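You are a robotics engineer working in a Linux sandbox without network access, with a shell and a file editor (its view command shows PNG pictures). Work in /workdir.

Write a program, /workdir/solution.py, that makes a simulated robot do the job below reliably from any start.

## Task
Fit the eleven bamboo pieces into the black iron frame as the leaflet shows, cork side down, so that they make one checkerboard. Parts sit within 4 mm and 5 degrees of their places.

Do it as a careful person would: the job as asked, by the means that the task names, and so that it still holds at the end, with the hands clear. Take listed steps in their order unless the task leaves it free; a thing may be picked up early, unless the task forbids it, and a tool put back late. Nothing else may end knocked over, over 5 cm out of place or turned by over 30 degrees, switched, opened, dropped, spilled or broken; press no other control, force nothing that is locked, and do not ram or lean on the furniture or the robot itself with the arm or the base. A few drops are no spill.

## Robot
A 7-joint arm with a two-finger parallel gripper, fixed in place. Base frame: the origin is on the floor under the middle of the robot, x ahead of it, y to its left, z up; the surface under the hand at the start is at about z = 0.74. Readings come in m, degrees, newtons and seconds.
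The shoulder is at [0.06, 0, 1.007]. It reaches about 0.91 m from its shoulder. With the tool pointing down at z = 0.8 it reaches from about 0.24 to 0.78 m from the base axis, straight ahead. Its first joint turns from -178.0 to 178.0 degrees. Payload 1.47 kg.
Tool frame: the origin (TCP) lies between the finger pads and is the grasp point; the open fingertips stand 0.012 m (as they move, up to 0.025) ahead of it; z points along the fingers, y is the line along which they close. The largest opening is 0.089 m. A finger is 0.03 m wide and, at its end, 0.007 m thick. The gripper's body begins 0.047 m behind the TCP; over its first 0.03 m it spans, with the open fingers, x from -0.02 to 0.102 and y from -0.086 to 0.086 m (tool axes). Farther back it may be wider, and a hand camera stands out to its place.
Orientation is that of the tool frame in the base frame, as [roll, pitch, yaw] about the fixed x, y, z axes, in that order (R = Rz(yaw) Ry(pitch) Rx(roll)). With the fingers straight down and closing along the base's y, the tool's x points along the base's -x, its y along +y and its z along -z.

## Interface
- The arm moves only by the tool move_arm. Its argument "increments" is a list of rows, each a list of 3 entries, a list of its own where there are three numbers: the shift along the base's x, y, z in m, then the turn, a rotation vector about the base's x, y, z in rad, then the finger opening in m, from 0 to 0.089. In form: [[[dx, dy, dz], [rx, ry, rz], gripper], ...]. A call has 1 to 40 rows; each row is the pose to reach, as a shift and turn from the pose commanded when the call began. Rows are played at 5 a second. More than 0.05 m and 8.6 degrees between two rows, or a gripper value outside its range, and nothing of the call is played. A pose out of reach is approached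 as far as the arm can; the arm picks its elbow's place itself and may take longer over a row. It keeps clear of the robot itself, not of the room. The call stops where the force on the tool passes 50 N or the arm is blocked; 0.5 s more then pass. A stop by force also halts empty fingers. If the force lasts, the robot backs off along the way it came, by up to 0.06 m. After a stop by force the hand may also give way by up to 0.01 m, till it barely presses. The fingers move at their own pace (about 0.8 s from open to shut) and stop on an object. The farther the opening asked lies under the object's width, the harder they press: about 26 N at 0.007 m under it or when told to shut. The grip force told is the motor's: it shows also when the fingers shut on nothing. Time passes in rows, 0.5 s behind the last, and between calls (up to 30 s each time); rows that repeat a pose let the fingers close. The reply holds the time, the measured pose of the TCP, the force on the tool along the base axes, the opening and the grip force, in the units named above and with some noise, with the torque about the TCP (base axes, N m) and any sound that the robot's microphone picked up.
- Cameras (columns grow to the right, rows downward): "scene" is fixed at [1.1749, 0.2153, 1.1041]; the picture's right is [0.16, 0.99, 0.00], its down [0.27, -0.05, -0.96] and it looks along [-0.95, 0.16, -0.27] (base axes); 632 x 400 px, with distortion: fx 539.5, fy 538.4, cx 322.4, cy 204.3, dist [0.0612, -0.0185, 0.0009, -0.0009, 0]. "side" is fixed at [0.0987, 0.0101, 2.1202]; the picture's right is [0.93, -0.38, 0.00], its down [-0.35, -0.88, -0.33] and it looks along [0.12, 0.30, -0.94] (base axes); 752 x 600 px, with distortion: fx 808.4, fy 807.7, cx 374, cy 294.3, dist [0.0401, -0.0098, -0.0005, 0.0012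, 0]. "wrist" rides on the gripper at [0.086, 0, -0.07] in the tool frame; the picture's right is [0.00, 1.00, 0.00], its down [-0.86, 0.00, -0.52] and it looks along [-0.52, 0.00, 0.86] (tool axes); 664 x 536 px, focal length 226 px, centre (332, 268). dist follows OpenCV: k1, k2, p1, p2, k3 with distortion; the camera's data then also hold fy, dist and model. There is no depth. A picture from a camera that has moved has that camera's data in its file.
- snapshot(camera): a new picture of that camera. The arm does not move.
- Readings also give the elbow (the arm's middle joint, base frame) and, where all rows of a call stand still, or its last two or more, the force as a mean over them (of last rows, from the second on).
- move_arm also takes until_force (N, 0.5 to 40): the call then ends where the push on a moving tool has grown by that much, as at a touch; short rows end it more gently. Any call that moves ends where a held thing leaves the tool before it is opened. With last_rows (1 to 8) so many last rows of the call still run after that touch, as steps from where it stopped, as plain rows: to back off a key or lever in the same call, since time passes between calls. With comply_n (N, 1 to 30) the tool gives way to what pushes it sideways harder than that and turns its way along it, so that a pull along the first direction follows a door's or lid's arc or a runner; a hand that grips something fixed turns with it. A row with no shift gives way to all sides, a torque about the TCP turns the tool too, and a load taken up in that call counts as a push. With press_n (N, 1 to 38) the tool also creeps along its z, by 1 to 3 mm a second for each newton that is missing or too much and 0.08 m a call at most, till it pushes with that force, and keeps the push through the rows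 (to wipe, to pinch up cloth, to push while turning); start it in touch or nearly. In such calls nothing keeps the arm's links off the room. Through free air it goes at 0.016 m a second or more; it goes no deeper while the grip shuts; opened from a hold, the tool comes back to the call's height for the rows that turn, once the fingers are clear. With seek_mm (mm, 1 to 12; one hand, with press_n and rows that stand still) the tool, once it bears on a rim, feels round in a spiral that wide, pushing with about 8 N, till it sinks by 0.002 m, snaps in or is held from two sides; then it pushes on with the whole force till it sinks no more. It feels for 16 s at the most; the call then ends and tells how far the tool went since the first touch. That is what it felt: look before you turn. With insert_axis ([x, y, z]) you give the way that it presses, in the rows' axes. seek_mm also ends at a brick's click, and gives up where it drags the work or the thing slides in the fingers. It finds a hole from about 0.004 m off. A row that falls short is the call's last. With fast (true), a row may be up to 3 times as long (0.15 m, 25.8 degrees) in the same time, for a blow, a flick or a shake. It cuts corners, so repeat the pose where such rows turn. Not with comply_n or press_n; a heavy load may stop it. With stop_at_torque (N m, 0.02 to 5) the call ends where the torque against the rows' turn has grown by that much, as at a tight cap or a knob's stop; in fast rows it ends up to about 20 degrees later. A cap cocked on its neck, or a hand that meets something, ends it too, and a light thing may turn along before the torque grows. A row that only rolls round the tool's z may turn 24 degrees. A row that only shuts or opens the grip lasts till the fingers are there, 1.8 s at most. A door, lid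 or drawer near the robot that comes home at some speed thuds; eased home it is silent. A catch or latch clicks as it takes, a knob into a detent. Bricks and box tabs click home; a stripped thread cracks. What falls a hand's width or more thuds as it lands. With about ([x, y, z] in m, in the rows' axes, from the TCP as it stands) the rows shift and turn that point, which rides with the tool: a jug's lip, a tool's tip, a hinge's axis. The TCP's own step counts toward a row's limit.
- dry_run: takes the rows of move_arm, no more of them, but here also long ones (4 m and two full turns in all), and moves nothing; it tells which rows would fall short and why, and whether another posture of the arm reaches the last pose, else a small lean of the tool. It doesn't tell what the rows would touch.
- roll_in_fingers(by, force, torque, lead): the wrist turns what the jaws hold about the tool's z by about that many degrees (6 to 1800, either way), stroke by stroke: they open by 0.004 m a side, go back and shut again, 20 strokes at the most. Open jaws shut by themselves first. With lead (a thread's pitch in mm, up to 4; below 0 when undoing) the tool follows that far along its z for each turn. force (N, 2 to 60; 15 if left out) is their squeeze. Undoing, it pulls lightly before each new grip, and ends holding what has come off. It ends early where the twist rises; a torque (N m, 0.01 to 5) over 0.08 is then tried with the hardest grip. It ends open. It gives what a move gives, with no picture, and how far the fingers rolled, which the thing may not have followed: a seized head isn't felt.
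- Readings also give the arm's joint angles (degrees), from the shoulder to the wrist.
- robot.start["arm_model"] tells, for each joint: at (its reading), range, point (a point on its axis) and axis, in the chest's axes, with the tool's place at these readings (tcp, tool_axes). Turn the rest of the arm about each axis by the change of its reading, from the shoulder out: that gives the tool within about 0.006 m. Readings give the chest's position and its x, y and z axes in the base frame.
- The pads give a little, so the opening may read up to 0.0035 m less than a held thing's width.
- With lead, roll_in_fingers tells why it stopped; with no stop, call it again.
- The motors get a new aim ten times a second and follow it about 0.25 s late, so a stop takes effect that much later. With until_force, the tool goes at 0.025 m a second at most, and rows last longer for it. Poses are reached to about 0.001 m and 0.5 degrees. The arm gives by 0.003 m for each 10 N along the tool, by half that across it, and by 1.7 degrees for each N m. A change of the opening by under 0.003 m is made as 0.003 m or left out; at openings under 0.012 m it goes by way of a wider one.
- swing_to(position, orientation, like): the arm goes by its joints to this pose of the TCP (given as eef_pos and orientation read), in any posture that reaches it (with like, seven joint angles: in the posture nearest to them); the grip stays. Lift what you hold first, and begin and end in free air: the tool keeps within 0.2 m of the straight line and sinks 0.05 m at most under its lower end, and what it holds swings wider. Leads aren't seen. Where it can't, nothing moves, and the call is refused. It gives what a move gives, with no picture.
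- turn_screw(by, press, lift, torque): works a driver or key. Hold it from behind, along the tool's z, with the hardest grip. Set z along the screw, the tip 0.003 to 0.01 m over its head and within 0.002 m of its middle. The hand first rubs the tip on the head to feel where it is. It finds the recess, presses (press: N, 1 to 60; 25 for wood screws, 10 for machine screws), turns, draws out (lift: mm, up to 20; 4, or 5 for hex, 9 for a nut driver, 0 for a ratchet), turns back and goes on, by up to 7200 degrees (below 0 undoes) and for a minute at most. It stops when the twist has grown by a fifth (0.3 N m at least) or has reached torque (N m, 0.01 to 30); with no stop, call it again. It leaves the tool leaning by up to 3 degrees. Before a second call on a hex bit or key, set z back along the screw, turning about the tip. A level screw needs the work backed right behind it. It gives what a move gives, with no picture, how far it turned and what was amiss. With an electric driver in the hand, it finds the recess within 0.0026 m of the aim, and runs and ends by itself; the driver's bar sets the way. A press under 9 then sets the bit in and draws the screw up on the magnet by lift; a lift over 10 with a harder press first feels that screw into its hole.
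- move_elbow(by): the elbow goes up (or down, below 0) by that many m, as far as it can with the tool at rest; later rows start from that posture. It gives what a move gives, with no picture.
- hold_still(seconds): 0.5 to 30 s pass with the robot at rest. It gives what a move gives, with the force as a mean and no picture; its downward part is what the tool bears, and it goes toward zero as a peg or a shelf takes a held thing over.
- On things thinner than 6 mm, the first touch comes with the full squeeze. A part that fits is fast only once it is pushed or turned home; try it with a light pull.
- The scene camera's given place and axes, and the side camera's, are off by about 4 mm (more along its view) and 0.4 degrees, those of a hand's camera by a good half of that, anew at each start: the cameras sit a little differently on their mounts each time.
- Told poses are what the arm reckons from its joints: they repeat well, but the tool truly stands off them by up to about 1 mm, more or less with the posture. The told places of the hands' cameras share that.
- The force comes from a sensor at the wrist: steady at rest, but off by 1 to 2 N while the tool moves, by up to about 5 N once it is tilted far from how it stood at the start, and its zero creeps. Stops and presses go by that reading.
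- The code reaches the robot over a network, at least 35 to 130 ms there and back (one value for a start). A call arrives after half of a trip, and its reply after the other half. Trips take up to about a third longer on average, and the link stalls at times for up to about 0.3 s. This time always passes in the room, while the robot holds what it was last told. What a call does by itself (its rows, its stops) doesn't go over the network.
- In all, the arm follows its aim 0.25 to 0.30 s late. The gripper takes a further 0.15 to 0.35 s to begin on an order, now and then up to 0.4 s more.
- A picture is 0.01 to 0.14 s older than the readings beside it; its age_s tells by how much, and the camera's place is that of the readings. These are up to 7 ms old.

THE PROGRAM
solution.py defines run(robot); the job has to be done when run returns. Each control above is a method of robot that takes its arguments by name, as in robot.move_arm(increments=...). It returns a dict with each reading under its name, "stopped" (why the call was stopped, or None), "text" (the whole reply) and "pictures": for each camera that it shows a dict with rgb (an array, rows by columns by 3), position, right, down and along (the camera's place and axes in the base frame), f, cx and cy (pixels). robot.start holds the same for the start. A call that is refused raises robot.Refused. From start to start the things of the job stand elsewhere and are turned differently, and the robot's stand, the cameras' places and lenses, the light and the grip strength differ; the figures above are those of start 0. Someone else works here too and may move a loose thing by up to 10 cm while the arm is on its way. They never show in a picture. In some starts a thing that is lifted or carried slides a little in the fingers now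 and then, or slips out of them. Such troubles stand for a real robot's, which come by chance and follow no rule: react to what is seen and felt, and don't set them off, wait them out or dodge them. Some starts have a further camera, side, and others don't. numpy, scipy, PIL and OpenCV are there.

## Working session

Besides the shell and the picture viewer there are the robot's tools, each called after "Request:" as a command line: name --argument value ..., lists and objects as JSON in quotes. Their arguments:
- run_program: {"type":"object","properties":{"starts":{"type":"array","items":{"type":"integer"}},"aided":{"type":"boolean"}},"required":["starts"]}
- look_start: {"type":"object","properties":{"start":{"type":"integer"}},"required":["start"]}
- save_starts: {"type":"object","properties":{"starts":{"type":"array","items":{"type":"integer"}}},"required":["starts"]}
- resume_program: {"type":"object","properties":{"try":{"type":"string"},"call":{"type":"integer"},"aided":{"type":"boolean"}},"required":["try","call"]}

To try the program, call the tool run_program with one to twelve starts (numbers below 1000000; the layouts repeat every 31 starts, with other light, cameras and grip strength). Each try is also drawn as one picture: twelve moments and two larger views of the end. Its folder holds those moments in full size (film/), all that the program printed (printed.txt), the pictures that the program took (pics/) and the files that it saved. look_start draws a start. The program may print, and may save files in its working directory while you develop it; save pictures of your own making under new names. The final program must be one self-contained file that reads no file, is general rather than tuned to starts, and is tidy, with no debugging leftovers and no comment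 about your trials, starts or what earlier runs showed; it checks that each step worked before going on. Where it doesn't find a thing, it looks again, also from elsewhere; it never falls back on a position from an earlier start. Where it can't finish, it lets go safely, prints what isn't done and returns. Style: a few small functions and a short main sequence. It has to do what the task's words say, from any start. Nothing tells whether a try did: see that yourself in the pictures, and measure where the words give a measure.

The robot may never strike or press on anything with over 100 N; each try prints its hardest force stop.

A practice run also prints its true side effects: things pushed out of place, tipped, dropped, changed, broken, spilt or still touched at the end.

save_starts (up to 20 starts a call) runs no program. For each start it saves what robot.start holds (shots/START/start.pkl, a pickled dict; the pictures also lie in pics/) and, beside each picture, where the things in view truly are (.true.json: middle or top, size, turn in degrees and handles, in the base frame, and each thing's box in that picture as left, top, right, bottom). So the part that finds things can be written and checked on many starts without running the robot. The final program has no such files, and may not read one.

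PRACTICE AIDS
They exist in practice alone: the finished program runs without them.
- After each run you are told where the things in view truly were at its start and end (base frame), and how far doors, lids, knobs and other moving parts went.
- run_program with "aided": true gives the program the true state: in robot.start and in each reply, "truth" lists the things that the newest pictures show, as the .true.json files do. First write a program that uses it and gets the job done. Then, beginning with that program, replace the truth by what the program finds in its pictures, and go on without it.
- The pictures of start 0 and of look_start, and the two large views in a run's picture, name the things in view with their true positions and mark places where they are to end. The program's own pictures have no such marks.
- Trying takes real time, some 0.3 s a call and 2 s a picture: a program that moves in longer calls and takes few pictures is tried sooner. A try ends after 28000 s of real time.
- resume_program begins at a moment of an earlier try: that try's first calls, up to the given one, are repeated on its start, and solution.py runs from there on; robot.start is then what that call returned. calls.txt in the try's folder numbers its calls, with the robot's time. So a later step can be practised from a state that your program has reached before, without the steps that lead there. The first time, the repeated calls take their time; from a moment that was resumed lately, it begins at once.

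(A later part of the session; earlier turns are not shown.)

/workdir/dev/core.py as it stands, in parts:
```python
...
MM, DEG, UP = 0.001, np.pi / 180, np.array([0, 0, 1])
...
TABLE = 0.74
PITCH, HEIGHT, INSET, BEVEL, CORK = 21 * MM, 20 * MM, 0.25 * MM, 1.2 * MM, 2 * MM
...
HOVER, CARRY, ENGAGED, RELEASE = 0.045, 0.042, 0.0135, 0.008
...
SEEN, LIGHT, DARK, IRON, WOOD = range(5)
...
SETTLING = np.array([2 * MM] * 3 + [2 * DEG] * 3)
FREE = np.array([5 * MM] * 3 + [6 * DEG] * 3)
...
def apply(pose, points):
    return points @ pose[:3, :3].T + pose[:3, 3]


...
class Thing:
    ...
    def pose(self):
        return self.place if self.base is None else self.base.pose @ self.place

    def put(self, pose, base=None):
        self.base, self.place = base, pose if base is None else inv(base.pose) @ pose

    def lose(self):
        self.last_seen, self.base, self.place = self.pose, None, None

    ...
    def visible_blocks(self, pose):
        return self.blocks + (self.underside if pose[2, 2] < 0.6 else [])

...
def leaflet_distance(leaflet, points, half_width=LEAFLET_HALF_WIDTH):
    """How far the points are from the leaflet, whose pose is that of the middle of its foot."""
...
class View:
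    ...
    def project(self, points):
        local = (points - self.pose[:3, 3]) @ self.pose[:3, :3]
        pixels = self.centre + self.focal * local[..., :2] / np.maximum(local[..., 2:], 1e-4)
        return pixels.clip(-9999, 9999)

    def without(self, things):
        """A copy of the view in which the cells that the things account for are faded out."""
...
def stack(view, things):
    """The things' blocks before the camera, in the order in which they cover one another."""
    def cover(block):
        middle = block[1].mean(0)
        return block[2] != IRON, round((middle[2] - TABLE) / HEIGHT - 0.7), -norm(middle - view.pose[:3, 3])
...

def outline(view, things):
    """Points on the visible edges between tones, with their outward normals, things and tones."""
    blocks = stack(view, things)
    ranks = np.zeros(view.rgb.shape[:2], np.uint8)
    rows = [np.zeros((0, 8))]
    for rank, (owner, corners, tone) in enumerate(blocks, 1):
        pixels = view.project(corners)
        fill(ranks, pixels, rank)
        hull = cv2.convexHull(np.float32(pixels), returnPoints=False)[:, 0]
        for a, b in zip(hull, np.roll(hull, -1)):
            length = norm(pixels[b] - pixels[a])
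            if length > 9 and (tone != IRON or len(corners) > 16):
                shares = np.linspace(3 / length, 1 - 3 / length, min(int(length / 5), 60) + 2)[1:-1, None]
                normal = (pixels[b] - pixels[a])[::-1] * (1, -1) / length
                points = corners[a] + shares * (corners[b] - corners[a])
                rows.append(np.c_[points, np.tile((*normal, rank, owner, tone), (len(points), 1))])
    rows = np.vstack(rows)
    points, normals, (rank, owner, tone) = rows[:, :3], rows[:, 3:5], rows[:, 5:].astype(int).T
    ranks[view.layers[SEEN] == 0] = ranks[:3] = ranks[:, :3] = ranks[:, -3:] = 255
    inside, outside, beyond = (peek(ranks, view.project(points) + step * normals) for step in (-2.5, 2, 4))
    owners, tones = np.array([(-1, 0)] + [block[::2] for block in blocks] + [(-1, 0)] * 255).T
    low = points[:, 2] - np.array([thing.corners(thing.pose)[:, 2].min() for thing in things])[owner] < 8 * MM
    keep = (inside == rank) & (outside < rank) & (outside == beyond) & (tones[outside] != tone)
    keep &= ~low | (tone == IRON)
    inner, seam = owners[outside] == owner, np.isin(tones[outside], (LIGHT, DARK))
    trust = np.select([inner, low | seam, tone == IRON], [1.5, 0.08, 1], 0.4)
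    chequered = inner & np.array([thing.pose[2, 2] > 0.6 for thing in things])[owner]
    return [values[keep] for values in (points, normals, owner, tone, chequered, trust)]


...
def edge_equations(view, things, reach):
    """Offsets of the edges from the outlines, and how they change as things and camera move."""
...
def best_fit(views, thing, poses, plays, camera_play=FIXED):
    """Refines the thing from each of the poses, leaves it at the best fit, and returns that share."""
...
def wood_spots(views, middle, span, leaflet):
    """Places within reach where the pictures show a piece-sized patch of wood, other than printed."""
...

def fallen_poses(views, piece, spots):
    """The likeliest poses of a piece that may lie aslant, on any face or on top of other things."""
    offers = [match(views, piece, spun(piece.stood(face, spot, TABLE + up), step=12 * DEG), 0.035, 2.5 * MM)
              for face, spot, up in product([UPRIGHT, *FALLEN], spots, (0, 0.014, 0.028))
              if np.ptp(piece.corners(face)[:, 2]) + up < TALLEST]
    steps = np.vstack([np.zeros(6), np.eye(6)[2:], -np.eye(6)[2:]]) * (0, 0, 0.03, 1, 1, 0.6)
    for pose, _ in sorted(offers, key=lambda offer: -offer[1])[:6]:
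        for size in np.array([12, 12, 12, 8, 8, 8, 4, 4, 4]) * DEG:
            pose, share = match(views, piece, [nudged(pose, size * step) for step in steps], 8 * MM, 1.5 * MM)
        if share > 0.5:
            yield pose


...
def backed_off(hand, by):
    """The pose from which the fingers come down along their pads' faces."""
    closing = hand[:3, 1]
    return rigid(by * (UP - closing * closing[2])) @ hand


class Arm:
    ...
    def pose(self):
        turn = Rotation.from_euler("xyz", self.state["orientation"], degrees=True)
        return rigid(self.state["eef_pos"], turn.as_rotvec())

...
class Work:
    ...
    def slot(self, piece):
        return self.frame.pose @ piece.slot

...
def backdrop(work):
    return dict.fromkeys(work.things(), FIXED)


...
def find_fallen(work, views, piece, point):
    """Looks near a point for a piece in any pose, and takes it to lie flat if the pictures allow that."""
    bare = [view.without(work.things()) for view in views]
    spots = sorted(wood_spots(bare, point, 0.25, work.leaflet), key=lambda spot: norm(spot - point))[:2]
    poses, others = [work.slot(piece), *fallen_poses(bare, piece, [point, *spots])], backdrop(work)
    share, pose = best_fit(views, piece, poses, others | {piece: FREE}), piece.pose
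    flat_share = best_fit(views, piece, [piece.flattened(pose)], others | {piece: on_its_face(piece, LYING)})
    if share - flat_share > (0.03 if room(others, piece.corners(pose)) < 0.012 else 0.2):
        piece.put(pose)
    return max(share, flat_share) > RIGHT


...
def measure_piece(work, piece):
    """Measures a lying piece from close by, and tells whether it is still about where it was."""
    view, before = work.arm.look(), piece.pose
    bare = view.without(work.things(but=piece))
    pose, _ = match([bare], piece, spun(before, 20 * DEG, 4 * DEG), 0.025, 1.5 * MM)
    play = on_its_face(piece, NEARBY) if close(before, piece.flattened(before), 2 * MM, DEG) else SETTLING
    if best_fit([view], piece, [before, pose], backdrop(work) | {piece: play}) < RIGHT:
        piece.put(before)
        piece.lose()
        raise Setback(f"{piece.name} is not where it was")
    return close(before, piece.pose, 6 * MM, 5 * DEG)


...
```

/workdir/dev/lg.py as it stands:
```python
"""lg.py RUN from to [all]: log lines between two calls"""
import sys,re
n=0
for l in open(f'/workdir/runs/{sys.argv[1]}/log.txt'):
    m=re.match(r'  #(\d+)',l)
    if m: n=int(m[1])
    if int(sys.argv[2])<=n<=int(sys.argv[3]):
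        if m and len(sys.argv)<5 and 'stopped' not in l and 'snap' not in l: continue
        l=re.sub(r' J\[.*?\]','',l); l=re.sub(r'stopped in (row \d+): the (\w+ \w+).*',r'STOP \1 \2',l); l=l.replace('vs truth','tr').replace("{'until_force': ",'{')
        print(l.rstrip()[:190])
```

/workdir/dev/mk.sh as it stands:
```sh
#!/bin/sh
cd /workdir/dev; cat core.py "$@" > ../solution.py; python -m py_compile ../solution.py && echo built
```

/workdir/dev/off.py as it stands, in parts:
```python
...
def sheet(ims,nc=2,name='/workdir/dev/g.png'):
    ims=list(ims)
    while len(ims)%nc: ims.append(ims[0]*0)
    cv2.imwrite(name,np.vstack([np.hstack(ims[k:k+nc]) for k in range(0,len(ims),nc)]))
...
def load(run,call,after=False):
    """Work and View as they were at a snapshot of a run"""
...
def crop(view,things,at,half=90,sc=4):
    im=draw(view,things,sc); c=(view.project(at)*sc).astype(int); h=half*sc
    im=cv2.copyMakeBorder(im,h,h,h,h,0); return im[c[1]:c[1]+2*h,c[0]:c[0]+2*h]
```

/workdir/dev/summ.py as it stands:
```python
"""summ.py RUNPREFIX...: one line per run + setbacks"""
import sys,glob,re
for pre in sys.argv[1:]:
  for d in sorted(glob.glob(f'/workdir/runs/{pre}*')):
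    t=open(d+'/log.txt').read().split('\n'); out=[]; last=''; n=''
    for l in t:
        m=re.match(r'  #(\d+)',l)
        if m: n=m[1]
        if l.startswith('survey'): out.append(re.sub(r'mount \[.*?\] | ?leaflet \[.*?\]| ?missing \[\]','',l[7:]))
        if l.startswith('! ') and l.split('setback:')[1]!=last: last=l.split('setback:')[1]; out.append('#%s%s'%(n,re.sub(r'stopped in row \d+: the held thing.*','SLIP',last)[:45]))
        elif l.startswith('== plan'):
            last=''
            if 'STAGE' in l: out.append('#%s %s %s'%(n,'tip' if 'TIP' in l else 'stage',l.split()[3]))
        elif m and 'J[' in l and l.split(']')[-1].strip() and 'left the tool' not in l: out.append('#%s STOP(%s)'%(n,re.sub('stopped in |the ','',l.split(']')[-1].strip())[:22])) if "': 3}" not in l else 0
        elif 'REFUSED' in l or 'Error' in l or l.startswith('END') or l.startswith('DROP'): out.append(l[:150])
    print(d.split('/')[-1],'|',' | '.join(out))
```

```bash
cd /workdir/dev; python lg.py 025_start154 250 360 | cut -c1-185 | head -90; cat sh.py off.py
```

```text
! insert setback: STOP row 1 held thing
! next_step setback: STOP row 1 held thing
 > recover
 > search
  #257 snapshot
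  #259 snapshot
  #261 snapshot
    stock missing [('piece 10', [0.435, 0.46, 0.777], 35)]
    fit piece 10 n7 0.68 moved [-185.93 210.62 24.36 | 0.34 3.94 31.54]  tr [-188.3  218.1    5.9] yaw 31.4 tilt 35 mytilt 4
    fit piece 10 n1 0.17 moved [0.75 0.44 -0.00 | 0.00 0.00 0.33]  tr [-187.5  218.5  -27. ] yaw 31.7 tilt 35 mytilt 0
== plan piece 10 cost 4.7 width 41 grip [  0. -33.  34.]: r0.68 az73 turn-144 lean-23 -> r0.57 az49 turn-141 lean-22 STAGE (2.2s)
 > measure_piece
  #264 snapshot
    fit piece 10 n2 0.45 moved [-3.00 -13.23 0.68 | -0.34 -0.34 11.20]  tr [-191.4  205.     6.6] yaw 42.5 tilt 35 mytilt 4
! measure_piece setback: piece 10 is not where it was
! next_step setback: piece 10 is not where it was
 > recover
 > search
  #268 snapshot
  #270 snapshot
  #272 snapshot
    stock missing [('piece 10', [0.435, 0.46, 0.777], 35)]
    fit piece 10 n6 0.60 moved [-260.58 398.64 72.33 | 72.82 80.32 -57.66]  tr [-262.4  396.2   41.9] yaw -83.1 tilt 35 mytilt 102
    fit piece 10 n1 0.14 moved [-6.27 0.36 0.00 | -0.00 -0.00 -0.82]  tr [-268.9  397.6  -16.2] yaw -73.5 tilt 35 mytilt 90
  #275 snapshot
  #277 snapshot
  #279 snapshot
    stock missing [('piece 10', [0.435, 0.46, 0.777], 35)]
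    fit piece 10 n4 0.94 moved [-2.55 -6.45 20.38 | 2.71 34.43 -0.65]  tr [0.1 0.4 0.2] yaw -0.3 tilt 35 mytilt 34
    fit piece 10 n1 0.43 moved [-2.06 -2.76 0.00 | 0.00 -0.00 -1.04]  tr [ -3.   -2.4 -27. ] yaw -1.3 tilt 35 mytilt 0
== plan piece 10 cost 2.8 width 20 grip [-18. -21.  33.]: r0.58 az50 turn-52 lean-34 -> r0.57 az52 turn-53 lean0 SLOT (2.0s)
 > measure_piece
  #281 snapshot
    fit piece 10 n2 0.52 moved [-0.35 -0.11 0.11 | 0.41 -0.11 0.01]  tr [-0.3  0.2  0.3] yaw 0.0 tilt 35 mytilt 34
! measure_piece setback: piece 10 is not where it was
! next_step setback: piece 10 is not where it was
 > recover
 > search
  #285 snapshot
  #287 snapshot
  #289 snapshot
    stock missing [('piece 10', [0.435, 0.46, 0.777], 35)]
    fit piece 10 n4 0.96 moved [-2.60 -6.75 20.76 | 2.78 34.70 -0.65]  tr [0.1 0.1 0.6] yaw -0.2 tilt 35 mytilt 35
    fit piece 10 n1 0.30 moved [3.67 0.33 -0.00 | 0.00 0.00 -0.93]  tr [  2.7   0.4 -27. ] yaw -1.2 tilt 35 mytilt 0
== plan piece 10 cost 2.8 width 20 grip [-18. -21.  33.]: r0.58 az50 turn-52 lean-35 -> r0.57 az52 turn-53 lean0 SLOT (2.1s)
 > measure_piece
  #291 snapshot
    fit piece 10 n2 0.56 moved [-0.15 -0.12 -0.55 | 0.36 0.00 0.33]  tr [-0.1 -0.1  0. ] yaw 0.3 tilt 35 mytilt 35
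! measure_piece setback: piece 10 is not where it was
! next_step setback: piece 10 is not where it was
 > recover
 > search
  #295 snapshot
  #297 snapshot
  #299 snapshot
    stock missing [('piece 10', [0.435, 0.46, 0.777], 35)]
    fit piece 10 n5 0.96 moved [-2.62 -6.64 20.10 | 2.35 34.93 -0.67]  tr [ 0.1  0.2 -0.1] yaw -0.4 tilt 35 mytilt 35
    fit piece 10 n1 0.25 moved [3.61 0.37 -0.00 | 0.00 0.00 -0.85]  tr [  2.7   0.6 -27. ] yaw -1.3 tilt 35 mytilt 0
== plan piece 10 cost 2.8 width 20 grip [-18. -21.  33.]: r0.58 az50 turn-52 lean-35 -> r0.57 az52 turn-53 lean0 SLOT (2.1s)
 > measure_piece
  #301 snapshot
    fit piece 10 n2 0.63 moved [-0.74 0.01 0.39 | 0.68 -0.17 0.22]  tr [-0.7  0.2  0.3] yaw 0.3 tilt 35 mytilt 35
! measure_piece setback: piece 10 is not where it was
! next_step setback: piece 10 is not where it was
 > recover
 > search
  #305 snapshot
  #307 snapshot
  #309 snapshot
    stock missing [('piece 10', [0.435, 0.46, 0.777], 35)]
    fit piece 10 n4 0.94 moved [-2.36 -6.80 19.52 | 1.96 32.55 -0.31]  tr [-0.   0.2 -0.5] yaw -0.2 tilt 35 mytilt 33
    fit piece 10 n1 0.30 moved [3.51 0.30 -0.00 | 0.00 0.00 -0.78]  tr [  2.6   0.5 -27. ] yaw -0.9 tilt 35 mytilt 0
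== plan piece 10 cost 2.8 width 20 grip [-18. -21.  33.]: r0.57 az50 turn-52 lean-33 -> r0.57 az52 turn-53 lean0 SLOT (2.1s)
 > measure_piece
  #311 snapshot
    fit piece 10 n2 0.48 moved [0.20 0.31 0.69 | 0.25 -0.10 -0.23]  tr [0.2 0.4 0.2] yaw -0.2 tilt 35 mytilt 32
! measure_piece setback: piece 10 is not where it was
! next_step setback: piece 10 is not where it was
 > recover
 > search
  #315 snapshot
  #317 snapshot
  #319 snapshot
    stock missing [('piece 10', [0.435, 0.46, 0.777], 35)]
    fit piece 10 n4 0.94 moved [-2.50 -6.55 19.77 | 2.98 32.80 0.04]  tr [-0.1  0.3 -0.3] yaw 0.6 tilt 35 mytilt 33
    fit piece 10 n1 0.33 moved [3.41 0.24 -0.00 | 0.00 0.00 -1.26]  tr [  2.3   0.5 -27. ] yaw -0.7 tilt 35 mytilt 0
== plan piece 10 cost 2.8 width 20 grip [-18. -21.  33.]: r0.57 az50 turn-52 lean-33 -> r0.57 az52 turn-53 lean0 SLOT (2.4s)
 > measure_piece
  #321 snapshot
    fit piece 10 n2 0.48 moved [-0.48 -0.04 -0.11 | -0.10 0.15 -0.36]  tr [-0.6  0.2 -0.4] yaw 0.1 tilt 35 mytilt 33
"""sh.py RUN calls... : pictures with model outlines"""
from off import *
run=sys.argv[1]; looks=pickle.load(open(f'/workdir/runs/{run}/looks.pkl','rb')); ims=[]
for call in map(int,sys.argv[2:]):
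    call=max(k for k in looks if k<=call); w,v=load(run,call)
    im=draw(v,w.things(),2)[:860,140:1190]; im=cv2.resize(im,None,fx=.55,fy=.55,interpolation=cv2.INTER_AREA)
    cv2.putText(im,str(call),(5,20),0,.7,(255,255,0),2); ims.append(im)
sheet(ims,2)
"""offline helpers"""
import pickle,sys,time,types
import core
from core import *
NAMES=dict(zip("123456789AB","stepped zigzag crooked notched tee corner angle square long hooked thick".split()))
def fake(T,w,err=np.eye(4)): return types.SimpleNamespace(pose=T,state={'grip_width':w},mount_error=err)
def true_pose(t):
    T=rigid([*t['centre'][:2],TABLE],[0,0,t['yaw']*DEG])
    return T@rigid([0,-.022,0]) if t['name']=='iron frame' else T@rigid([0,-.099,0]) if t['name']=='leaflet' else T
def err(pose,t,sym=False):
    d=difference(true_pose(t),pose); a=d[5]
    if sym: a=wrap(2*a)/2
    return np.round([norm(d[:2])/MM,a/DEG],1)
def draw(view,things,sc=2):
    im=cv2.resize((255*(view.rgb[:,:,::-1]/255)**.7).astype('u1'),None,fx=sc,fy=sc,interpolation=cv2.INTER_CUBIC)
    m=cv2.resize((view.layers[0]==0).astype('u1'),None,fx=sc,fy=sc,interpolation=0); cv2.drawContours(im,cv2.findContours(m,0,1)[0],-1,(255,0,255),1)
    P,n,o,t,_,w=outline(view,things)
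    if len(P):
        uv=view.project(P); off,cl=edge_offsets(view,uv,n,2)
        for p,nn,d,c in zip(uv,n,off,cl):
            p=(p+.5)*sc-.5; col=(0,255,0) if abs(d)<.5 and c>.3 else (0,0,255)
            cv2.circle(im,tuple(np.round(p*16).astype(int)),12,col,-1,cv2.LINE_AA,4)
            cv2.line(im,tuple(np.round(p*16).astype(int)),tuple(np.round((p+nn*d*sc*3)*16).astype(int)),col,1,cv2.LINE_AA,4)
    return im[:int(470*sc)]
def sheet(ims,nc=2,name='/workdir/dev/g.png'):
    ims=list(ims)
    while len(ims)%nc: ims.append(ims[0]*0)
    cv2.imwrite(name,np.vstack([np.hstack(ims[k:k+nc]) for k in range(0,len(ims),nc)]))
import json,glob
def load(run,call,after=False):
    """Work and View as they were at a snapshot of a run"""
    looks=pickle.load(open(f'/workdir/runs/{run}/looks.pkl','rb')); st=looks[call]
    n=sorted(looks).index(call); f=sorted(glob.glob(f'/workdir/runs/{run}/pics/*_wrist.png'))
    f=[x for x in f if not x.endswith('000_wrist.png')][n]
    pic=json.load(open(f[:-3]+'json')); pic['rgb']=cv2.imread(f)[:,:,::-1]
    s=dict(eef_pos=st['arm'][:3,3],orientation=Rotation.from_matrix(st['arm'][:3,:3]).as_euler('xyz',degrees=True),grip_width=st['width'])
    w=Work(types.SimpleNamespace(start=s)); w.arm.mount_error=st['mount']; w.leaflet=st['leaflet']; w.truth=st['truth']
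    for t in [w.frame]+w.pieces:
        pose,base=st['things'][t.name]
        if pose is not None: t.put(pose,dict(arm=w.arm,frame=w.frame).get(base))
    w.table_points=[t.pose[:2,3] for t in w.things()]
    w.arm.look=lambda: View(pic,w.arm)
    return w,View(pic,w.arm)
def crop(view,things,at,half=90,sc=4):
    im=draw(view,things,sc); c=(view.project(at)*sc).astype(int); h=half*sc
    im=cv2.copyMakeBorder(im,h,h,h,h,0); return im[c[1]:c[1]+2*h,c[0]:c[0]+2*h]
```

```bash
cd /workdir/dev; python sh.py 025_start154 261 264 281 291; python lg.py 025_start154 321 375 | cut -c1-185 | head -60
```

```text
  #321 snapshot
    fit piece 10 n2 0.48 moved [-0.48 -0.04 -0.11 | -0.10 0.15 -0.36]  tr [-0.6  0.2 -0.4] yaw 0.1 tilt 35 mytilt 33
! measure_piece setback: piece 10 is not where it was
! next_step setback: piece 10 is not where it was
 > recover
 > search
  #328 snapshot
  #330 snapshot
  #332 snapshot
    stock missing [('piece 10', [0.435, 0.46, 0.777], 35)]
    fit piece 10 n7 0.68 moved [-193.56 219.72 20.59 | 5.26 10.72 26.76]  tr [-194.6  226.6    2. ] yaw 27.2 tilt 35 mytilt 12
    fit piece 10 n1 0.16 moved [-1.08 -1.03 0.00 | 0.00 -0.00 -0.49]  tr [-195.8  225.5  -27. ] yaw 26.7 tilt 35 mytilt 0
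== plan piece 10 cost 5.0 width 41 grip [  0. -33.  34.]: r0.68 az73 turn-149 lean-27 -> r0.57 az49 turn-141 lean-22 STAGE (2.6s)
 > measure_piece
  #335 snapshot
    fit piece 10 n2 0.45 moved [-2.40 -11.83 0.71 | -0.40 -0.70 20.16]  tr [-197.1  215.5    2.7] yaw 47.3 tilt 35 mytilt 11
! measure_piece setback: piece 10 is not where it was
! next_step setback: piece 10 is not where it was
 > recover
 > search
  #339 snapshot
  #341 snapshot
  #343 snapshot
    stock missing [('piece 10', [0.435, 0.46, 0.777], 35)]
    fit piece 10 n4 0.81 moved [0.54 6.68 4.76 | -35.29 -35.39 84.02]  tr [ -9.6  14.  -16.6] yaw 89.4 tilt 35 mytilt 45
    fit piece 10 n1 0.30 moved [0.57 -3.50 0.00 | 0.00 0.00 -0.51]  tr [-5.3 10.4 -5.7] yaw 88.9 tilt 35 mytilt 90
== plan piece 10 cost 3.2 width 41 grip [ -0. -45.  24.]: r0.61 az51 turn128 lean23 -> r0.56 az49 turn40 lean68 TIP STAGE (0.3s)
 > measure_piece
  #345 snapshot
    fit piece 10 n2 0.88 moved [3.33 -1.80 -0.63 | 1.02 -0.24 -0.30]  tr [ -6.3  12.1 -17.3] yaw 89.1 tilt 35 mytilt 46
 > take
! take setback: the fingers did not close on piece 10
! next_step setback: the fingers did not close on piece 10
 > recover
== plan piece 10 cost 3.3 width 41 grip [  0. -45.  16.]: r0.61 az50 turn-52 lean-12 -> r0.56 az49 turn-140 lean-57 TIP STAGE (0.3s)
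 > measure_piece
  #353 snapshot
    fit piece 10 n2 0.52 moved [13.86 5.83 -0.44 | 0.96 0.27 -0.30]  tr [10.6  9.9  1.3] yaw 88.8 tilt 0 mytilt 45
! measure_piece setback: piece 10 is not where it was
! next_step setback: piece 10 is not where it was
 > recover
 > search
  #357 snapshot
  #359 snapshot
  #361 snapshot
    stock missing [('piece 10', [0.432, 0.468, 0.758], 0)]
    fit piece 10 n6 0.95 moved [1.56 0.06 -1.09 | -1.26 -7.01 0.86]  tr [ 0.3 -0.4 -0.6] yaw 0.7 tilt 0 mytilt 7
    fit piece 10 n1 0.54 moved [-1.09 -0.38 0.00 | -0.00 -0.00 -0.94]  tr [-0.8 -0.8 -8. ] yaw -0.2 tilt 0 mytilt 0
 > press
 > search
  #366 snapshot
  #368 snapshot
  #370 snapshot
    stock missing [('piece 10', [0.432, 0.468, 0.758], 0)]
    fit piece 10 n7 0.96 moved [-0.17 0.54 -0.05 | -0.52 0.44 -0.44]  tr [-0.1 -0.1  0.5] yaw -0.7 tilt 0 mytilt 1
    fit piece 10 n1 0.50 moved [0.11 -0.43 0.00 | -0.00 -0.00 -0.62]  tr [-0.  -0.5 -8. ] yaw -1.3 tilt 0 mytilt 0
== plan piece 11 cost 2.2 width 42 grip [-0. -4. 32.]: r0.52 az43 turn-29 lean0 -> r0.62 az48 turn41 lean0 SLOT (2.2s)
 > measure_piece
  #372 snapshot
    fit piece 11 n2 0.95 moved [-0.47 0.14 0.03 | 0.00 0.00 0.05]  tr [-0.6  0.1  0. ] yaw -0.2 tilt 0 mytilt 0
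```

View /workdir/dev/g.png

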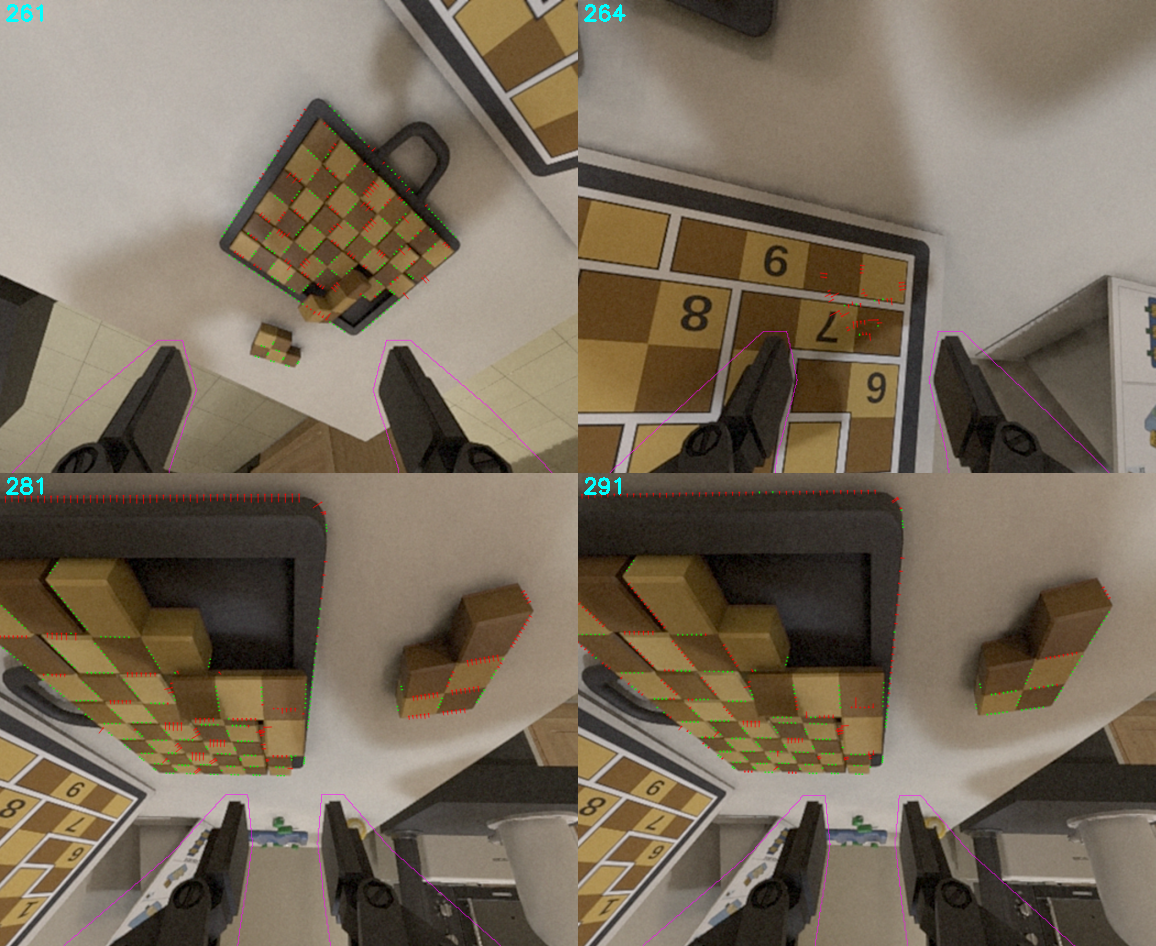

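```bash
cd /workdir/dev; cat > t26.py <<'EOF'
from off import *
w,v=load('025_start154',291); p=w.pieces[9]
print(np.round(apply(p.pose,p.boxes.mean(1))-(0,0,TABLE),3))
things=w.things()
P,n,o,t,ch,tr=outline(v,things); k=o==things.index(p)
rates,offs,trust,clear,pl=edge_equations(v,things,1.5)
sc=7; im=cv2.resize((255*(v.rgb[:,:,::-1]/255)**.7).astype('u1'),None,fx=sc,fy=sc,interpolation=cv2.INTER_CUBIC)
for corners,tone in p.blocks:
    h=cv2.convexHull(((v.project(apply(p.pose,corners))+.5)*sc).astype(np.int32)); cv2.polylines(im,[h],True,(255,255,0),1)
for q,d,c,g,tt in zip(v.project(P[k]),offs[k],clear[k],pl[k],trust[k]):
    cv2.circle(im,tuple(((q+.5)*sc).astype(int)),2+int(3*tt),(0,255,0) if g and abs(d)<1.25 else (0,0,255) if g else (255,0,255),-1)
c=(v.project(p.pose[:3,3])*sc).astype(int)
cv2.imwrite('g.png',im[c[1]-420:c[1]+300,c[0]-500:c[0]+400])
print(trust[k].sum(), (trust*pl*(abs(offs)<1.25))[k].sum())
EOF
python t26.py
```

```text
[[0.445 0.481 0.032]
 [0.444 0.46  0.032]
 [0.426 0.439 0.043]
 [0.443 0.439 0.031]]
33.46 23.740000000000002
```

View /workdir/dev/g.png

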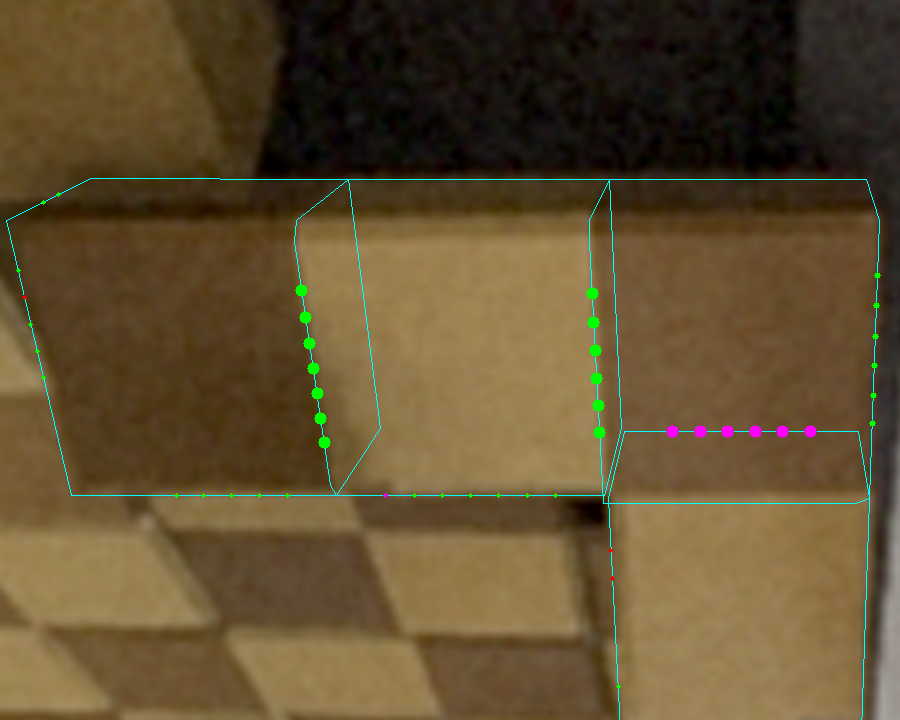

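```bash
cd /workdir/dev; cat > ed12.py <<'EOF'
s = open("core.py").read()
def rep(a, b):
    global s
    assert s.count(a) == 1, (s.count(a), a)
    s = s.replace(a, b)
a = s.index('    def cover(block):'); b = s.index('def outline(')
s = s[:a] + '''    ranked, to_camera = [], inv(view.pose)
    for n, thing in enumerate(things):
        pose, storey = thing.pose, -1
        blocks = [(apply(pose, corners), tone) for corners, tone in thing.visible_blocks(pose)]
        distances = [norm(corners.mean(0) - view.pose[:3, 3]) for corners, _ in blocks]
        for k in np.argsort(distances)[::-1]:
            corners, tone = blocks[k]
            storey = max(storey, round((corners[:, 2].mean() - TABLE) / HEIGHT - 0.7))
            if apply(to_camera, corners)[:, 2].min() > 0.01:
                ranked.append(((tone != IRON, storey, -distances[k]), (n, corners, tone)))
    return [block for _, block in sorted(ranked, key=lambda entry: entry[0])]


''' + s[b:]
rep('def fallen_poses(views, piece, spots):', 'def fallen_poses(views, piece, spots, leaflet):')
rep('''    steps = np.vstack([np.zeros(6)''', '''    offers = [offer for offer in offers if leaflet_distance(leaflet, piece.corners(offer[0])).mean() > 0]
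    steps = np.vstack([np.zeros(6)''')
rep('''    poses, others = [work.slot(piece), *fallen_poses(bare, piece, [point, *spots])], backdrop(work)
''', '''    poses, others = [work.slot(piece), *fallen_poses(bare, piece, [point, *spots], work.leaflet)], backdrop(work)
''')
rep('''        piece.put(before)
        piece.lose()
''', '''        work.misses.append(backed_off(work.arm.pose, -HOVER))
        piece.put(before)
        piece.lose()
''')
open("core.py", "w").write(s)
EOF
python ed12.py
cat > t27.py <<'EOF'
from off import *
run='025_start154'
for c in (281,291,301,311,321,264,335,345):
    w,v=load(run,c); p=w.pieces[9]
    print(c, round(best_fit([v],p,[p.pose],backdrop(w)|{p:SETTLING}),2))
for calls,pt in (((257,259,261),(0.435,0.46)),((339,341,343),(0.435,0.46))):
    vs=[load(run,c)[1] for c in calls]; w,_=load(run,calls[-1]); p=w.pieces[9]; p.place=None
    t=time.time(); r=find_fallen(w,vs,p,np.array(pt)); print(calls,r,np.round(apply(p.pose,np.array([0,0,.01])),3),np.arccos(p.pose[2,2])/DEG,time.time()-t)
EOF
python t27.py
```

```text
281 0.94
291 0.92
301 0.94
311 0.95
321 0.91
264 0.32
335 0.43
345 0.87
(257, 259, 261) True [0.435 0.46  0.777] 34.83712836372376 2.834665536880493
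(339, 341, 343) True [0.429 0.465 0.783] 34.8396215684664 2.972285747528076
```

```bash
cd /workdir/dev; cat > t28.py <<'EOF'
from off import *
run='025_start154'
calls=(339,341,343)
vs=[load(run,c)[1] for c in calls]; w,_=load(run,calls[-1]); p=w.pieces[9]; p.place=None
for pt in ((0.435,0.46),(0.41,0.47)):
  p.place=None; pt=np.array(pt)
  bare=[v.without(w.things()) for v in vs]
  spots=sorted(wood_spots(bare,pt,.25,w.leaflet),key=lambda s:norm(s-pt))[:2]; print(spots)
  others=backdrop(w)
  for q in fallen_poses(bare,p,[pt,*spots],w.leaflet):
    s=best_fit(vs,p,[q],others|{p:FREE})
    print(round(s,2),np.round(apply(q,np.array([0,0,.01])),3),np.round(apply(p.pose,np.array([0,0,.01])),3),np.round(Rotation.from_matrix(p.pose[:3,:3]).as_euler('xyz',degrees=True)))
p.put(load(run,321)[0].pieces[9].pose); print(best_fit(vs,p,[p.pose],others|{p:FREE}),np.round(Rotation.from_matrix(p.pose[:3,:3]).as_euler('xyz',degrees=True)))
sheet([cv2.resize(crop(v,w.things(),p.pose[:3,3],60,4),None,fx=.8,fy=.8) for v in vs],3)
EOF
python t28.py
```

```text
[array([0.471, 0.448]), array([0.391, 0.504])]
0.8 [0.43  0.465 0.782] [0.429 0.466 0.784] [13. 34. 13.]
0.7 [0.432 0.463 0.78 ] [0.432 0.463 0.78 ] [ 6. 30.  7.]
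0.82 [0.428 0.466 0.783] [0.429 0.465 0.783] [10. 33. 12.]
0.67 [0.429 0.465 0.782] [0.43  0.465 0.783] [ 7. 28.  9.]
0.64 [0.472 0.464 0.754] [0.47  0.462 0.756] [ -91.   83. -177.]
0.58 [0.457 0.471 0.764] [0.459 0.469 0.766] [-118.   83.  154.]
[array([0.47, 0.45]), array([0.358, 0.534])]
0.8 [0.43  0.465 0.782] [0.429 0.466 0.784] [13. 34. 13.]
0.8 [0.43  0.465 0.782] [0.429 0.466 0.784] [13. 34. 13.]
0.73 [0.43  0.464 0.78 ] [0.431 0.464 0.78 ] [ 5. 27.  9.]
0.66 [0.469 0.465 0.756] [0.468 0.463 0.758] [-97.  83. 176.]
0.49 [0.451 0.472 0.769] [0.452 0.474 0.767] [-168.   76.  100.]
0.5 [0.434 0.462 0.777] [0.435 0.462 0.777] [ 5. 20. 11.]
0.8503496503496503 [ 1. 34. -3.]Traceback (most recent call last):
  File "/workdir/dev/t28.py", line 14, in <module>
    sheet([cv2.resize(crop(v,w.things(),p.pose[:3,3],60,4),None,fx=.8,fy=.8) for v in vs],3)
           ~~~~~~~~~~^^^^^^^^^^^^^^^^^^^^^^^^^^^^^^^^^^^^^^^^^^^^^^^^^^^^^^^
cv2.error: OpenCV(4.12.0) /io/opencv/modules/imgproc/src/resize.cpp:4208: error: (-215:Assertion failed) !ssize.empty() in function 'resize'
```

View /workdir/dev/g.png

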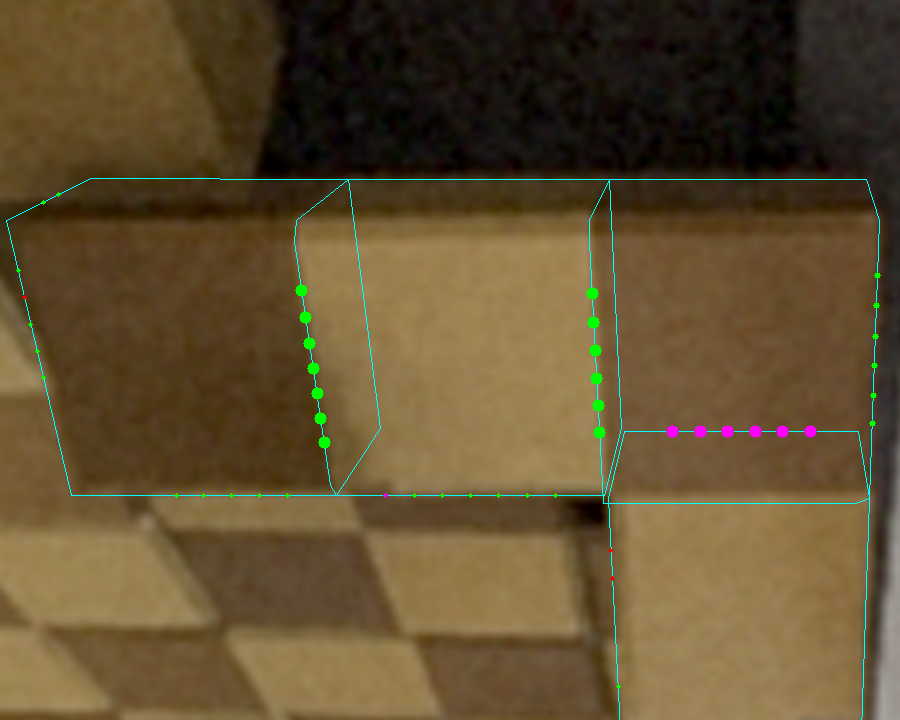

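```bash
cd /workdir/dev; cp core.py core_v9.py; cat stress2.py stress.py; ./mk.sh trailer.py stress2.py
```

```text
# turns some pieces on their side or over first, to practise righting them
import inspect as _inspect, random as _random
_WANT = {}
def _reverse_tipping(piece, face):
    corners, weight = piece.corners(face), apply(face, piece.boxes.mean((0, 1)))
    for grip, sense in product(all_grips(piece, face), (1, -1)):
        axis = sense * (face @ grip.pose)[:3, 1]
        full = turned(axis, np.pi / 2) @ face
        if full[2, 2] < face[2, 2] - 0.5:
            c = piece.corners(full); foot = c[c[:, 2] < c[:, 2].min() + MM][:, :2]; w = apply(full, piece.boxes.mean((0, 1)))[:2]
            if (foot.min(0) > w - 3 * MM).any() or (foot.max(0) < w + 3 * MM).any() or np.ptp(c[:, 2]) > 0.07: continue
            for angle in (np.pi / 2, 80 * DEG, 72 * DEG):
                tipped = turned(axis, angle) @ face
                hand = piece.stood(tipped, np.zeros(2)) @ grip.pose
                if clears_table(hand):
                    yield grip._replace(cost=grip.cost + 3 * (2 - hand[2, 2] ** 2 - angle), outcome=tipped)
_useful = useful_grips
def useful_grips(work, piece, face):
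    if not _WANT:
        _random.seed(int(abs(work.frame.pose[0, 3]) * 200))
        _WANT.update({p: 0 for p in work.pieces}); _WANT.update({p: _random.choice([1, 1, 2]) for p in _random.sample(work.pieces, 4) + [work.pieces[8]]})
        L("DROP plan", {p.name: n for p, n in _WANT.items() if n})
    if _WANT[piece] and (g := sorted(_reverse_tipping(piece, face), key=lambda g: g.cost)): return g
    _WANT[piece] = 0
    return _useful(work, piece, face)
_set_down = set_down
def set_down(work, piece, outcome):
    if _WANT.get(piece) and outcome is not resting_face(piece.pose): _WANT[piece] -= 1
    _set_down(work, piece, outcome)

import random as _random
_DROPS = dict(left=5, p=0.35)
def _tamper(f, k):
    w = _S["work"]; rows = k["increments"]
    _random.seed(_S["n"] * 1000 + int(abs(w.arm.pose[0, 3]) * 1e4))
    if not (w.pieces_on(w.arm) and w.arm.holding and len(rows) >= 6 and "until_force" not in k and _DROPS["left"] and _random.random() < _DROPS["p"]):
        return f(**k)
    _DROPS["left"] -= 1
    n = max(len(rows) - _random.choice([0, 1, 2, 2, 3, 3, 4, 5]), 3)
    wide = min(w.arm.state["grip_width"] + 0.012, WIDEST)
    f(increments=rows[:n - 2] + [[a, b, wide] for a, b, _ in rows[n - 2:n]])
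    o = dict(f(increments=[[[0, 0, 0], [0, 0, 0], rows[0][2]]] * 3)); o["stopped"] = "stopped in row 1: the held thing left the tool (test)"
    return o
built
```

Request:
run_program --starts '[131,143,145]' --aided true

```text
start 131: the program ran to its end; ended at 957 s after 508 calls; force stops 0; side effects: none; picture: runs/026_start131/film.png
truly, at the start (base frame, m): iron frame middle [0.462, 0.526, 0.749], turned -1.0 degrees; long bamboo piece middle [0.452, 0.33, 0.75], turned -112.0 degrees; square bamboo piece middle [0.359, 0.362, 0.75], turned -123.0 degrees; corner bamboo piece middle [0.541, 0.309, 0.75], turned -157.0 degrees; hooked bamboo piece middle [0.259, 0.353, 0.75], turned -13.0 degrees; stepped bamboo piece middle [0.648, 0.436, 0.75], turned 5.0 degrees; tee bamboo piece middle [0.191, 0.278, 0.75], turned 88.0 degrees; notched bamboo piece middle [0.629, 0.521, 0.75], turned -172.0 degrees; thick bamboo piece middle [0.301, 0.485, 0.75], turned -146.0 degrees; zigzag bamboo piece middle [0.192, 0.567, 0.75], turned -2.0 degrees; angle bamboo piece middle [0.674, 0.348, 0.75], turned 76.0 degrees; crooked bamboo piece middle [0.166, 0.379, 0.75], turned -113.0 degrees
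truly, at the end (base frame, m): iron frame middle [0.462, 0.526, 0.749], turned -1.0 degrees; long bamboo piece middle [0.418, 0.452, 0.758], turned -1.0 degrees; square bamboo piece middle [0.461, 0.483, 0.758], turned -1.0 degrees; corner bamboo piece middle [0.399, 0.505, 0.758], turned -1.0 degrees; hooked bamboo piece middle [0.482, 0.473, 0.758], turned -2.0 degrees; stepped bamboo piece middle [0.4, 0.537, 0.758], turned -1.0 degrees; tee bamboo piece middle [0.525, 0.513, 0.758], turned -2.0 degrees; notched bamboo piece middle [0.515, 0.545, 0.758], turned -2.0 degrees; thick bamboo piece middle [0.523, 0.471, 0.758], turned -2.0 degrees; zigzag bamboo piece middle [0.431, 0.536, 0.758], turned -1.0 degrees; angle bamboo piece middle [0.409, 0.495, 0.758], turned -1.0 degrees; crooked bamboo piece middle [0.473, 0.536, 0.758], turned -1.0 degrees; leaflet middle [0.46, 0.737, 0.873], turned 0.0 degrees; corn holder middle [0.084, 0.47, 0.749], turned 160.0 degrees; corn holder middle [0.043, 0.566, 0.749], turned -165.0 degrees; half corn cob middle [0.04, 0.328, 0.762], turned -10.0 degrees
All eleven pieces sit in the frame.
calls 508 seated 11 cpu 96

start 143: the program ran to its end; ended at 635 s after 353 calls; force stops 0; side effects: none; picture: runs/026_start143/film.png
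truly, at the start (base frame, m): iron frame middle [0.372, 0.511, 0.749], turned -1.0 degrees; long bamboo piece middle [0.205, 0.46, 0.75], turned -1.0 degrees; square bamboo piece middle [0.091, 0.324, 0.75], turned 116.0 degrees; corner bamboo piece middle [0.575, 0.581, 0.75], turned 31.0 degrees; hooked bamboo piece middle [0.179, 0.398, 0.75], turned -55.0 degrees; stepped bamboo piece middle [0.371, 0.304, 0.75], turned -118.0 degrees; tee bamboo piece middle [0.202, 0.525, 0.75], turned 119.0 degrees; notched bamboo piece middle [0.6, 0.336, 0.75], turned 77.0 degrees; thick bamboo piece middle [0.279, 0.307, 0.75], turned -59.0 degrees; zigzag bamboo piece middle [0.066, 0.581, 0.75], turned 177.0 degrees; angle bamboo piece middle [0.477, 0.34, 0.75], turned 31.0 degrees; crooked bamboo piece middle [0.077, 0.445, 0.75], turned 113.0 degrees; corn holder middle [-0.016, 0.47, 0.749], turned 160.0 degrees; half corn cob middle [-0.06, 0.328, 0.762], turned -10.0 degrees; corn holder middle [-0.103, 0.454, 0.749], turned 120.0 degrees; corn holder middle [-0.057, 0.566, 0.749], turned -165.0 degrees
truly, at the end (base frame, m): iron frame middle [0.372, 0.511, 0.749], turned -1.0 degrees; long bamboo piece middle [0.329, 0.437, 0.758], turned -1.0 degrees; square bamboo piece middle [0.371, 0.468, 0.758], turned -180.0 degrees; corner bamboo piece middle [0.308, 0.49, 0.758], turned -1.0 degrees; hooked bamboo piece middle [0.392, 0.457, 0.758], turned -1.0 degrees; stepped bamboo piece middle [0.309, 0.521, 0.758], turned -1.0 degrees; tee bamboo piece middle [0.435, 0.499, 0.758], turned -1.0 degrees; notched bamboo piece middle [0.425, 0.531, 0.758], turned -1.0 degrees; thick bamboo piece middle [0.434, 0.457, 0.758], turned 0.0 degrees; zigzag bamboo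 piece middle [0.34, 0.52, 0.758], turned 0.0 degrees; angle bamboo piece middle [0.319, 0.479, 0.758], turned -1.0 degrees; crooked bamboo piece middle [0.382, 0.52, 0.758], turned 180.0 degrees; leaflet middle [0.36, 0.737, 0.873], turned 0.0 degrees; corn holder middle [-0.016, 0.47, 0.749], turned 160.0 degrees; corn holder middle [-0.057, 0.566, 0.749], turned -165.0 degrees; half corn cob middle [-0.06, 0.328, 0.762], turned -10.0 degrees
All eleven pieces sit in the frame.
calls 353 seated 11 cpu 56

start 145: the program ran to its end; ended at 1518 s after 753 calls; force stops 0; side effects: inlay long on the floor; picture: runs/026_start145/film.png
truly, at the start (base frame, m): iron frame middle [0.317, 0.597, 0.749], turned -1.0 degrees; long bamboo piece middle [0.518, 0.385, 0.75], turned -145.0 degrees; square bamboo piece middle [0.539, 0.567, 0.75], turned 56.0 degrees; corner bamboo piece middle [0.477, 0.482, 0.75], turned 178.0 degrees; hooked bamboo piece middle [0.157, 0.399, 0.75], turned 116.0 degrees; stepped bamboo piece middle [0.464, 0.555, 0.75], turned -12.0 degrees; tee bamboo piece middle [0.142, 0.511, 0.75], turned -10.0 degrees; notched bamboo piece middle [0.285, 0.409, 0.75], turned -11.0 degrees; thick bamboo piece middle [0.113, 0.661, 0.75], turned -113.0 degrees; zigzag bamboo piece middle [0.021, 0.397, 0.75], turned -3.0 degrees; angle bamboo piece middle [0.504, 0.678, 0.75], turned -112.0 degrees; crooked bamboo piece middle [0.035, 0.525, 0.75], turned 105.0 degrees; half corn cob middle [-0.11, 0.428, 0.762], turned -10.0 degrees; corn holder middle [-0.153, 0.554, 0.749], turned 120.0 degrees; corn holder middle [-0.066, 0.57, 0.749], turned 160.0 degrees; half corn cob middle [-0.29, 0.428, 0.762], turned -4.0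 degrees
truly, at the end (base frame, m): iron frame middle [0.317, 0.597, 0.749], turned -1.0 degrees; long bamboo piece middle [0.166, 0.194, 0.04], turned -131.0 degrees; square bamboo piece middle [0.316, 0.554, 0.758], turned 178.0 degrees; corner bamboo piece middle [0.253, 0.577, 0.758], turned -1.0 degrees; hooked bamboo piece middle [0.157, 0.399, 0.75], turned 116.0 degrees; stepped bamboo piece middle [0.254, 0.608, 0.758], turned -2.0 degrees; tee bamboo piece middle [0.381, 0.583, 0.758], turned -1.0 degrees; notched bamboo piece middle [0.37, 0.616, 0.758], turned -1.0 degrees; thick bamboo piece middle [0.113, 0.661, 0.75], turned -113.0 degrees; zigzag bamboo piece middle [0.286, 0.607, 0.758], turned -1.0 degrees; angle bamboo piece middle [0.263, 0.565, 0.758], turned -1.0 degrees; crooked bamboo piece middle [0.328, 0.606, 0.758], turned 179.0 degrees
Not done: piece 9, piece 10, piece 11. Last setback: piece 9 is not where it was.
calls 753 seated 8 cpu 256
```

```bash
cd /workdir/dev; python summ.py 026 | cut -c1-1900
```

```text
026_start131 |  | DROP plan {'piece 5': 2, 'piece 7': 2, 'piece 9': 1, 'piece 10': 2} | #43 SLIP | #89 stage 4 | #126 tip 5 | #144 tip 5 | #200 tip 7 | #221 tip 7 | #238 tip 7 | #259 tip 7 | #302 piece 8 has slid in the fingers | #327 tip 9 | #352 SLIP | #376 tip 10 | #396 tip 10 | #416 tip 10 | #434 tip 10 | #478 piece 11 has slid in the fingers | END seated 11
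026_start143 |  | DROP plan {'piece 2': 1, 'piece 6': 1, 'piece 9': 1, 'piece 10': 1} | #30 tip 2 | #50 tip 2 | #142 tip 6 | #161 tip 6 | #238 tip 9 | #277 tip 10 | #297 tip 10 | END seated 11
026_start145 |  | DROP plan {'piece 5': 1, 'piece 8': 1, 'piece 9': 2, 'piece 11': 2} | #77 tip 5 | #138 SLIP | #164 tip 8 | #184 tip 8 | #221 tip 9 | #241 tip 9 | #244 piece 9 is not where it was | #252 tip 9 | #276 SLIP | #290 SLIP | #298 stage 9 | #301 piece 9 is not where it was | #316 no grip reaches piece 9 and its slot | #343 piece 9 is not to be seen | #679 stage 9 | #682 piece 9 is not where it was | #721 piece 9 is not to be seen | #743 stage 9 | #745 piece 9 is not where it was | END seated 8
```

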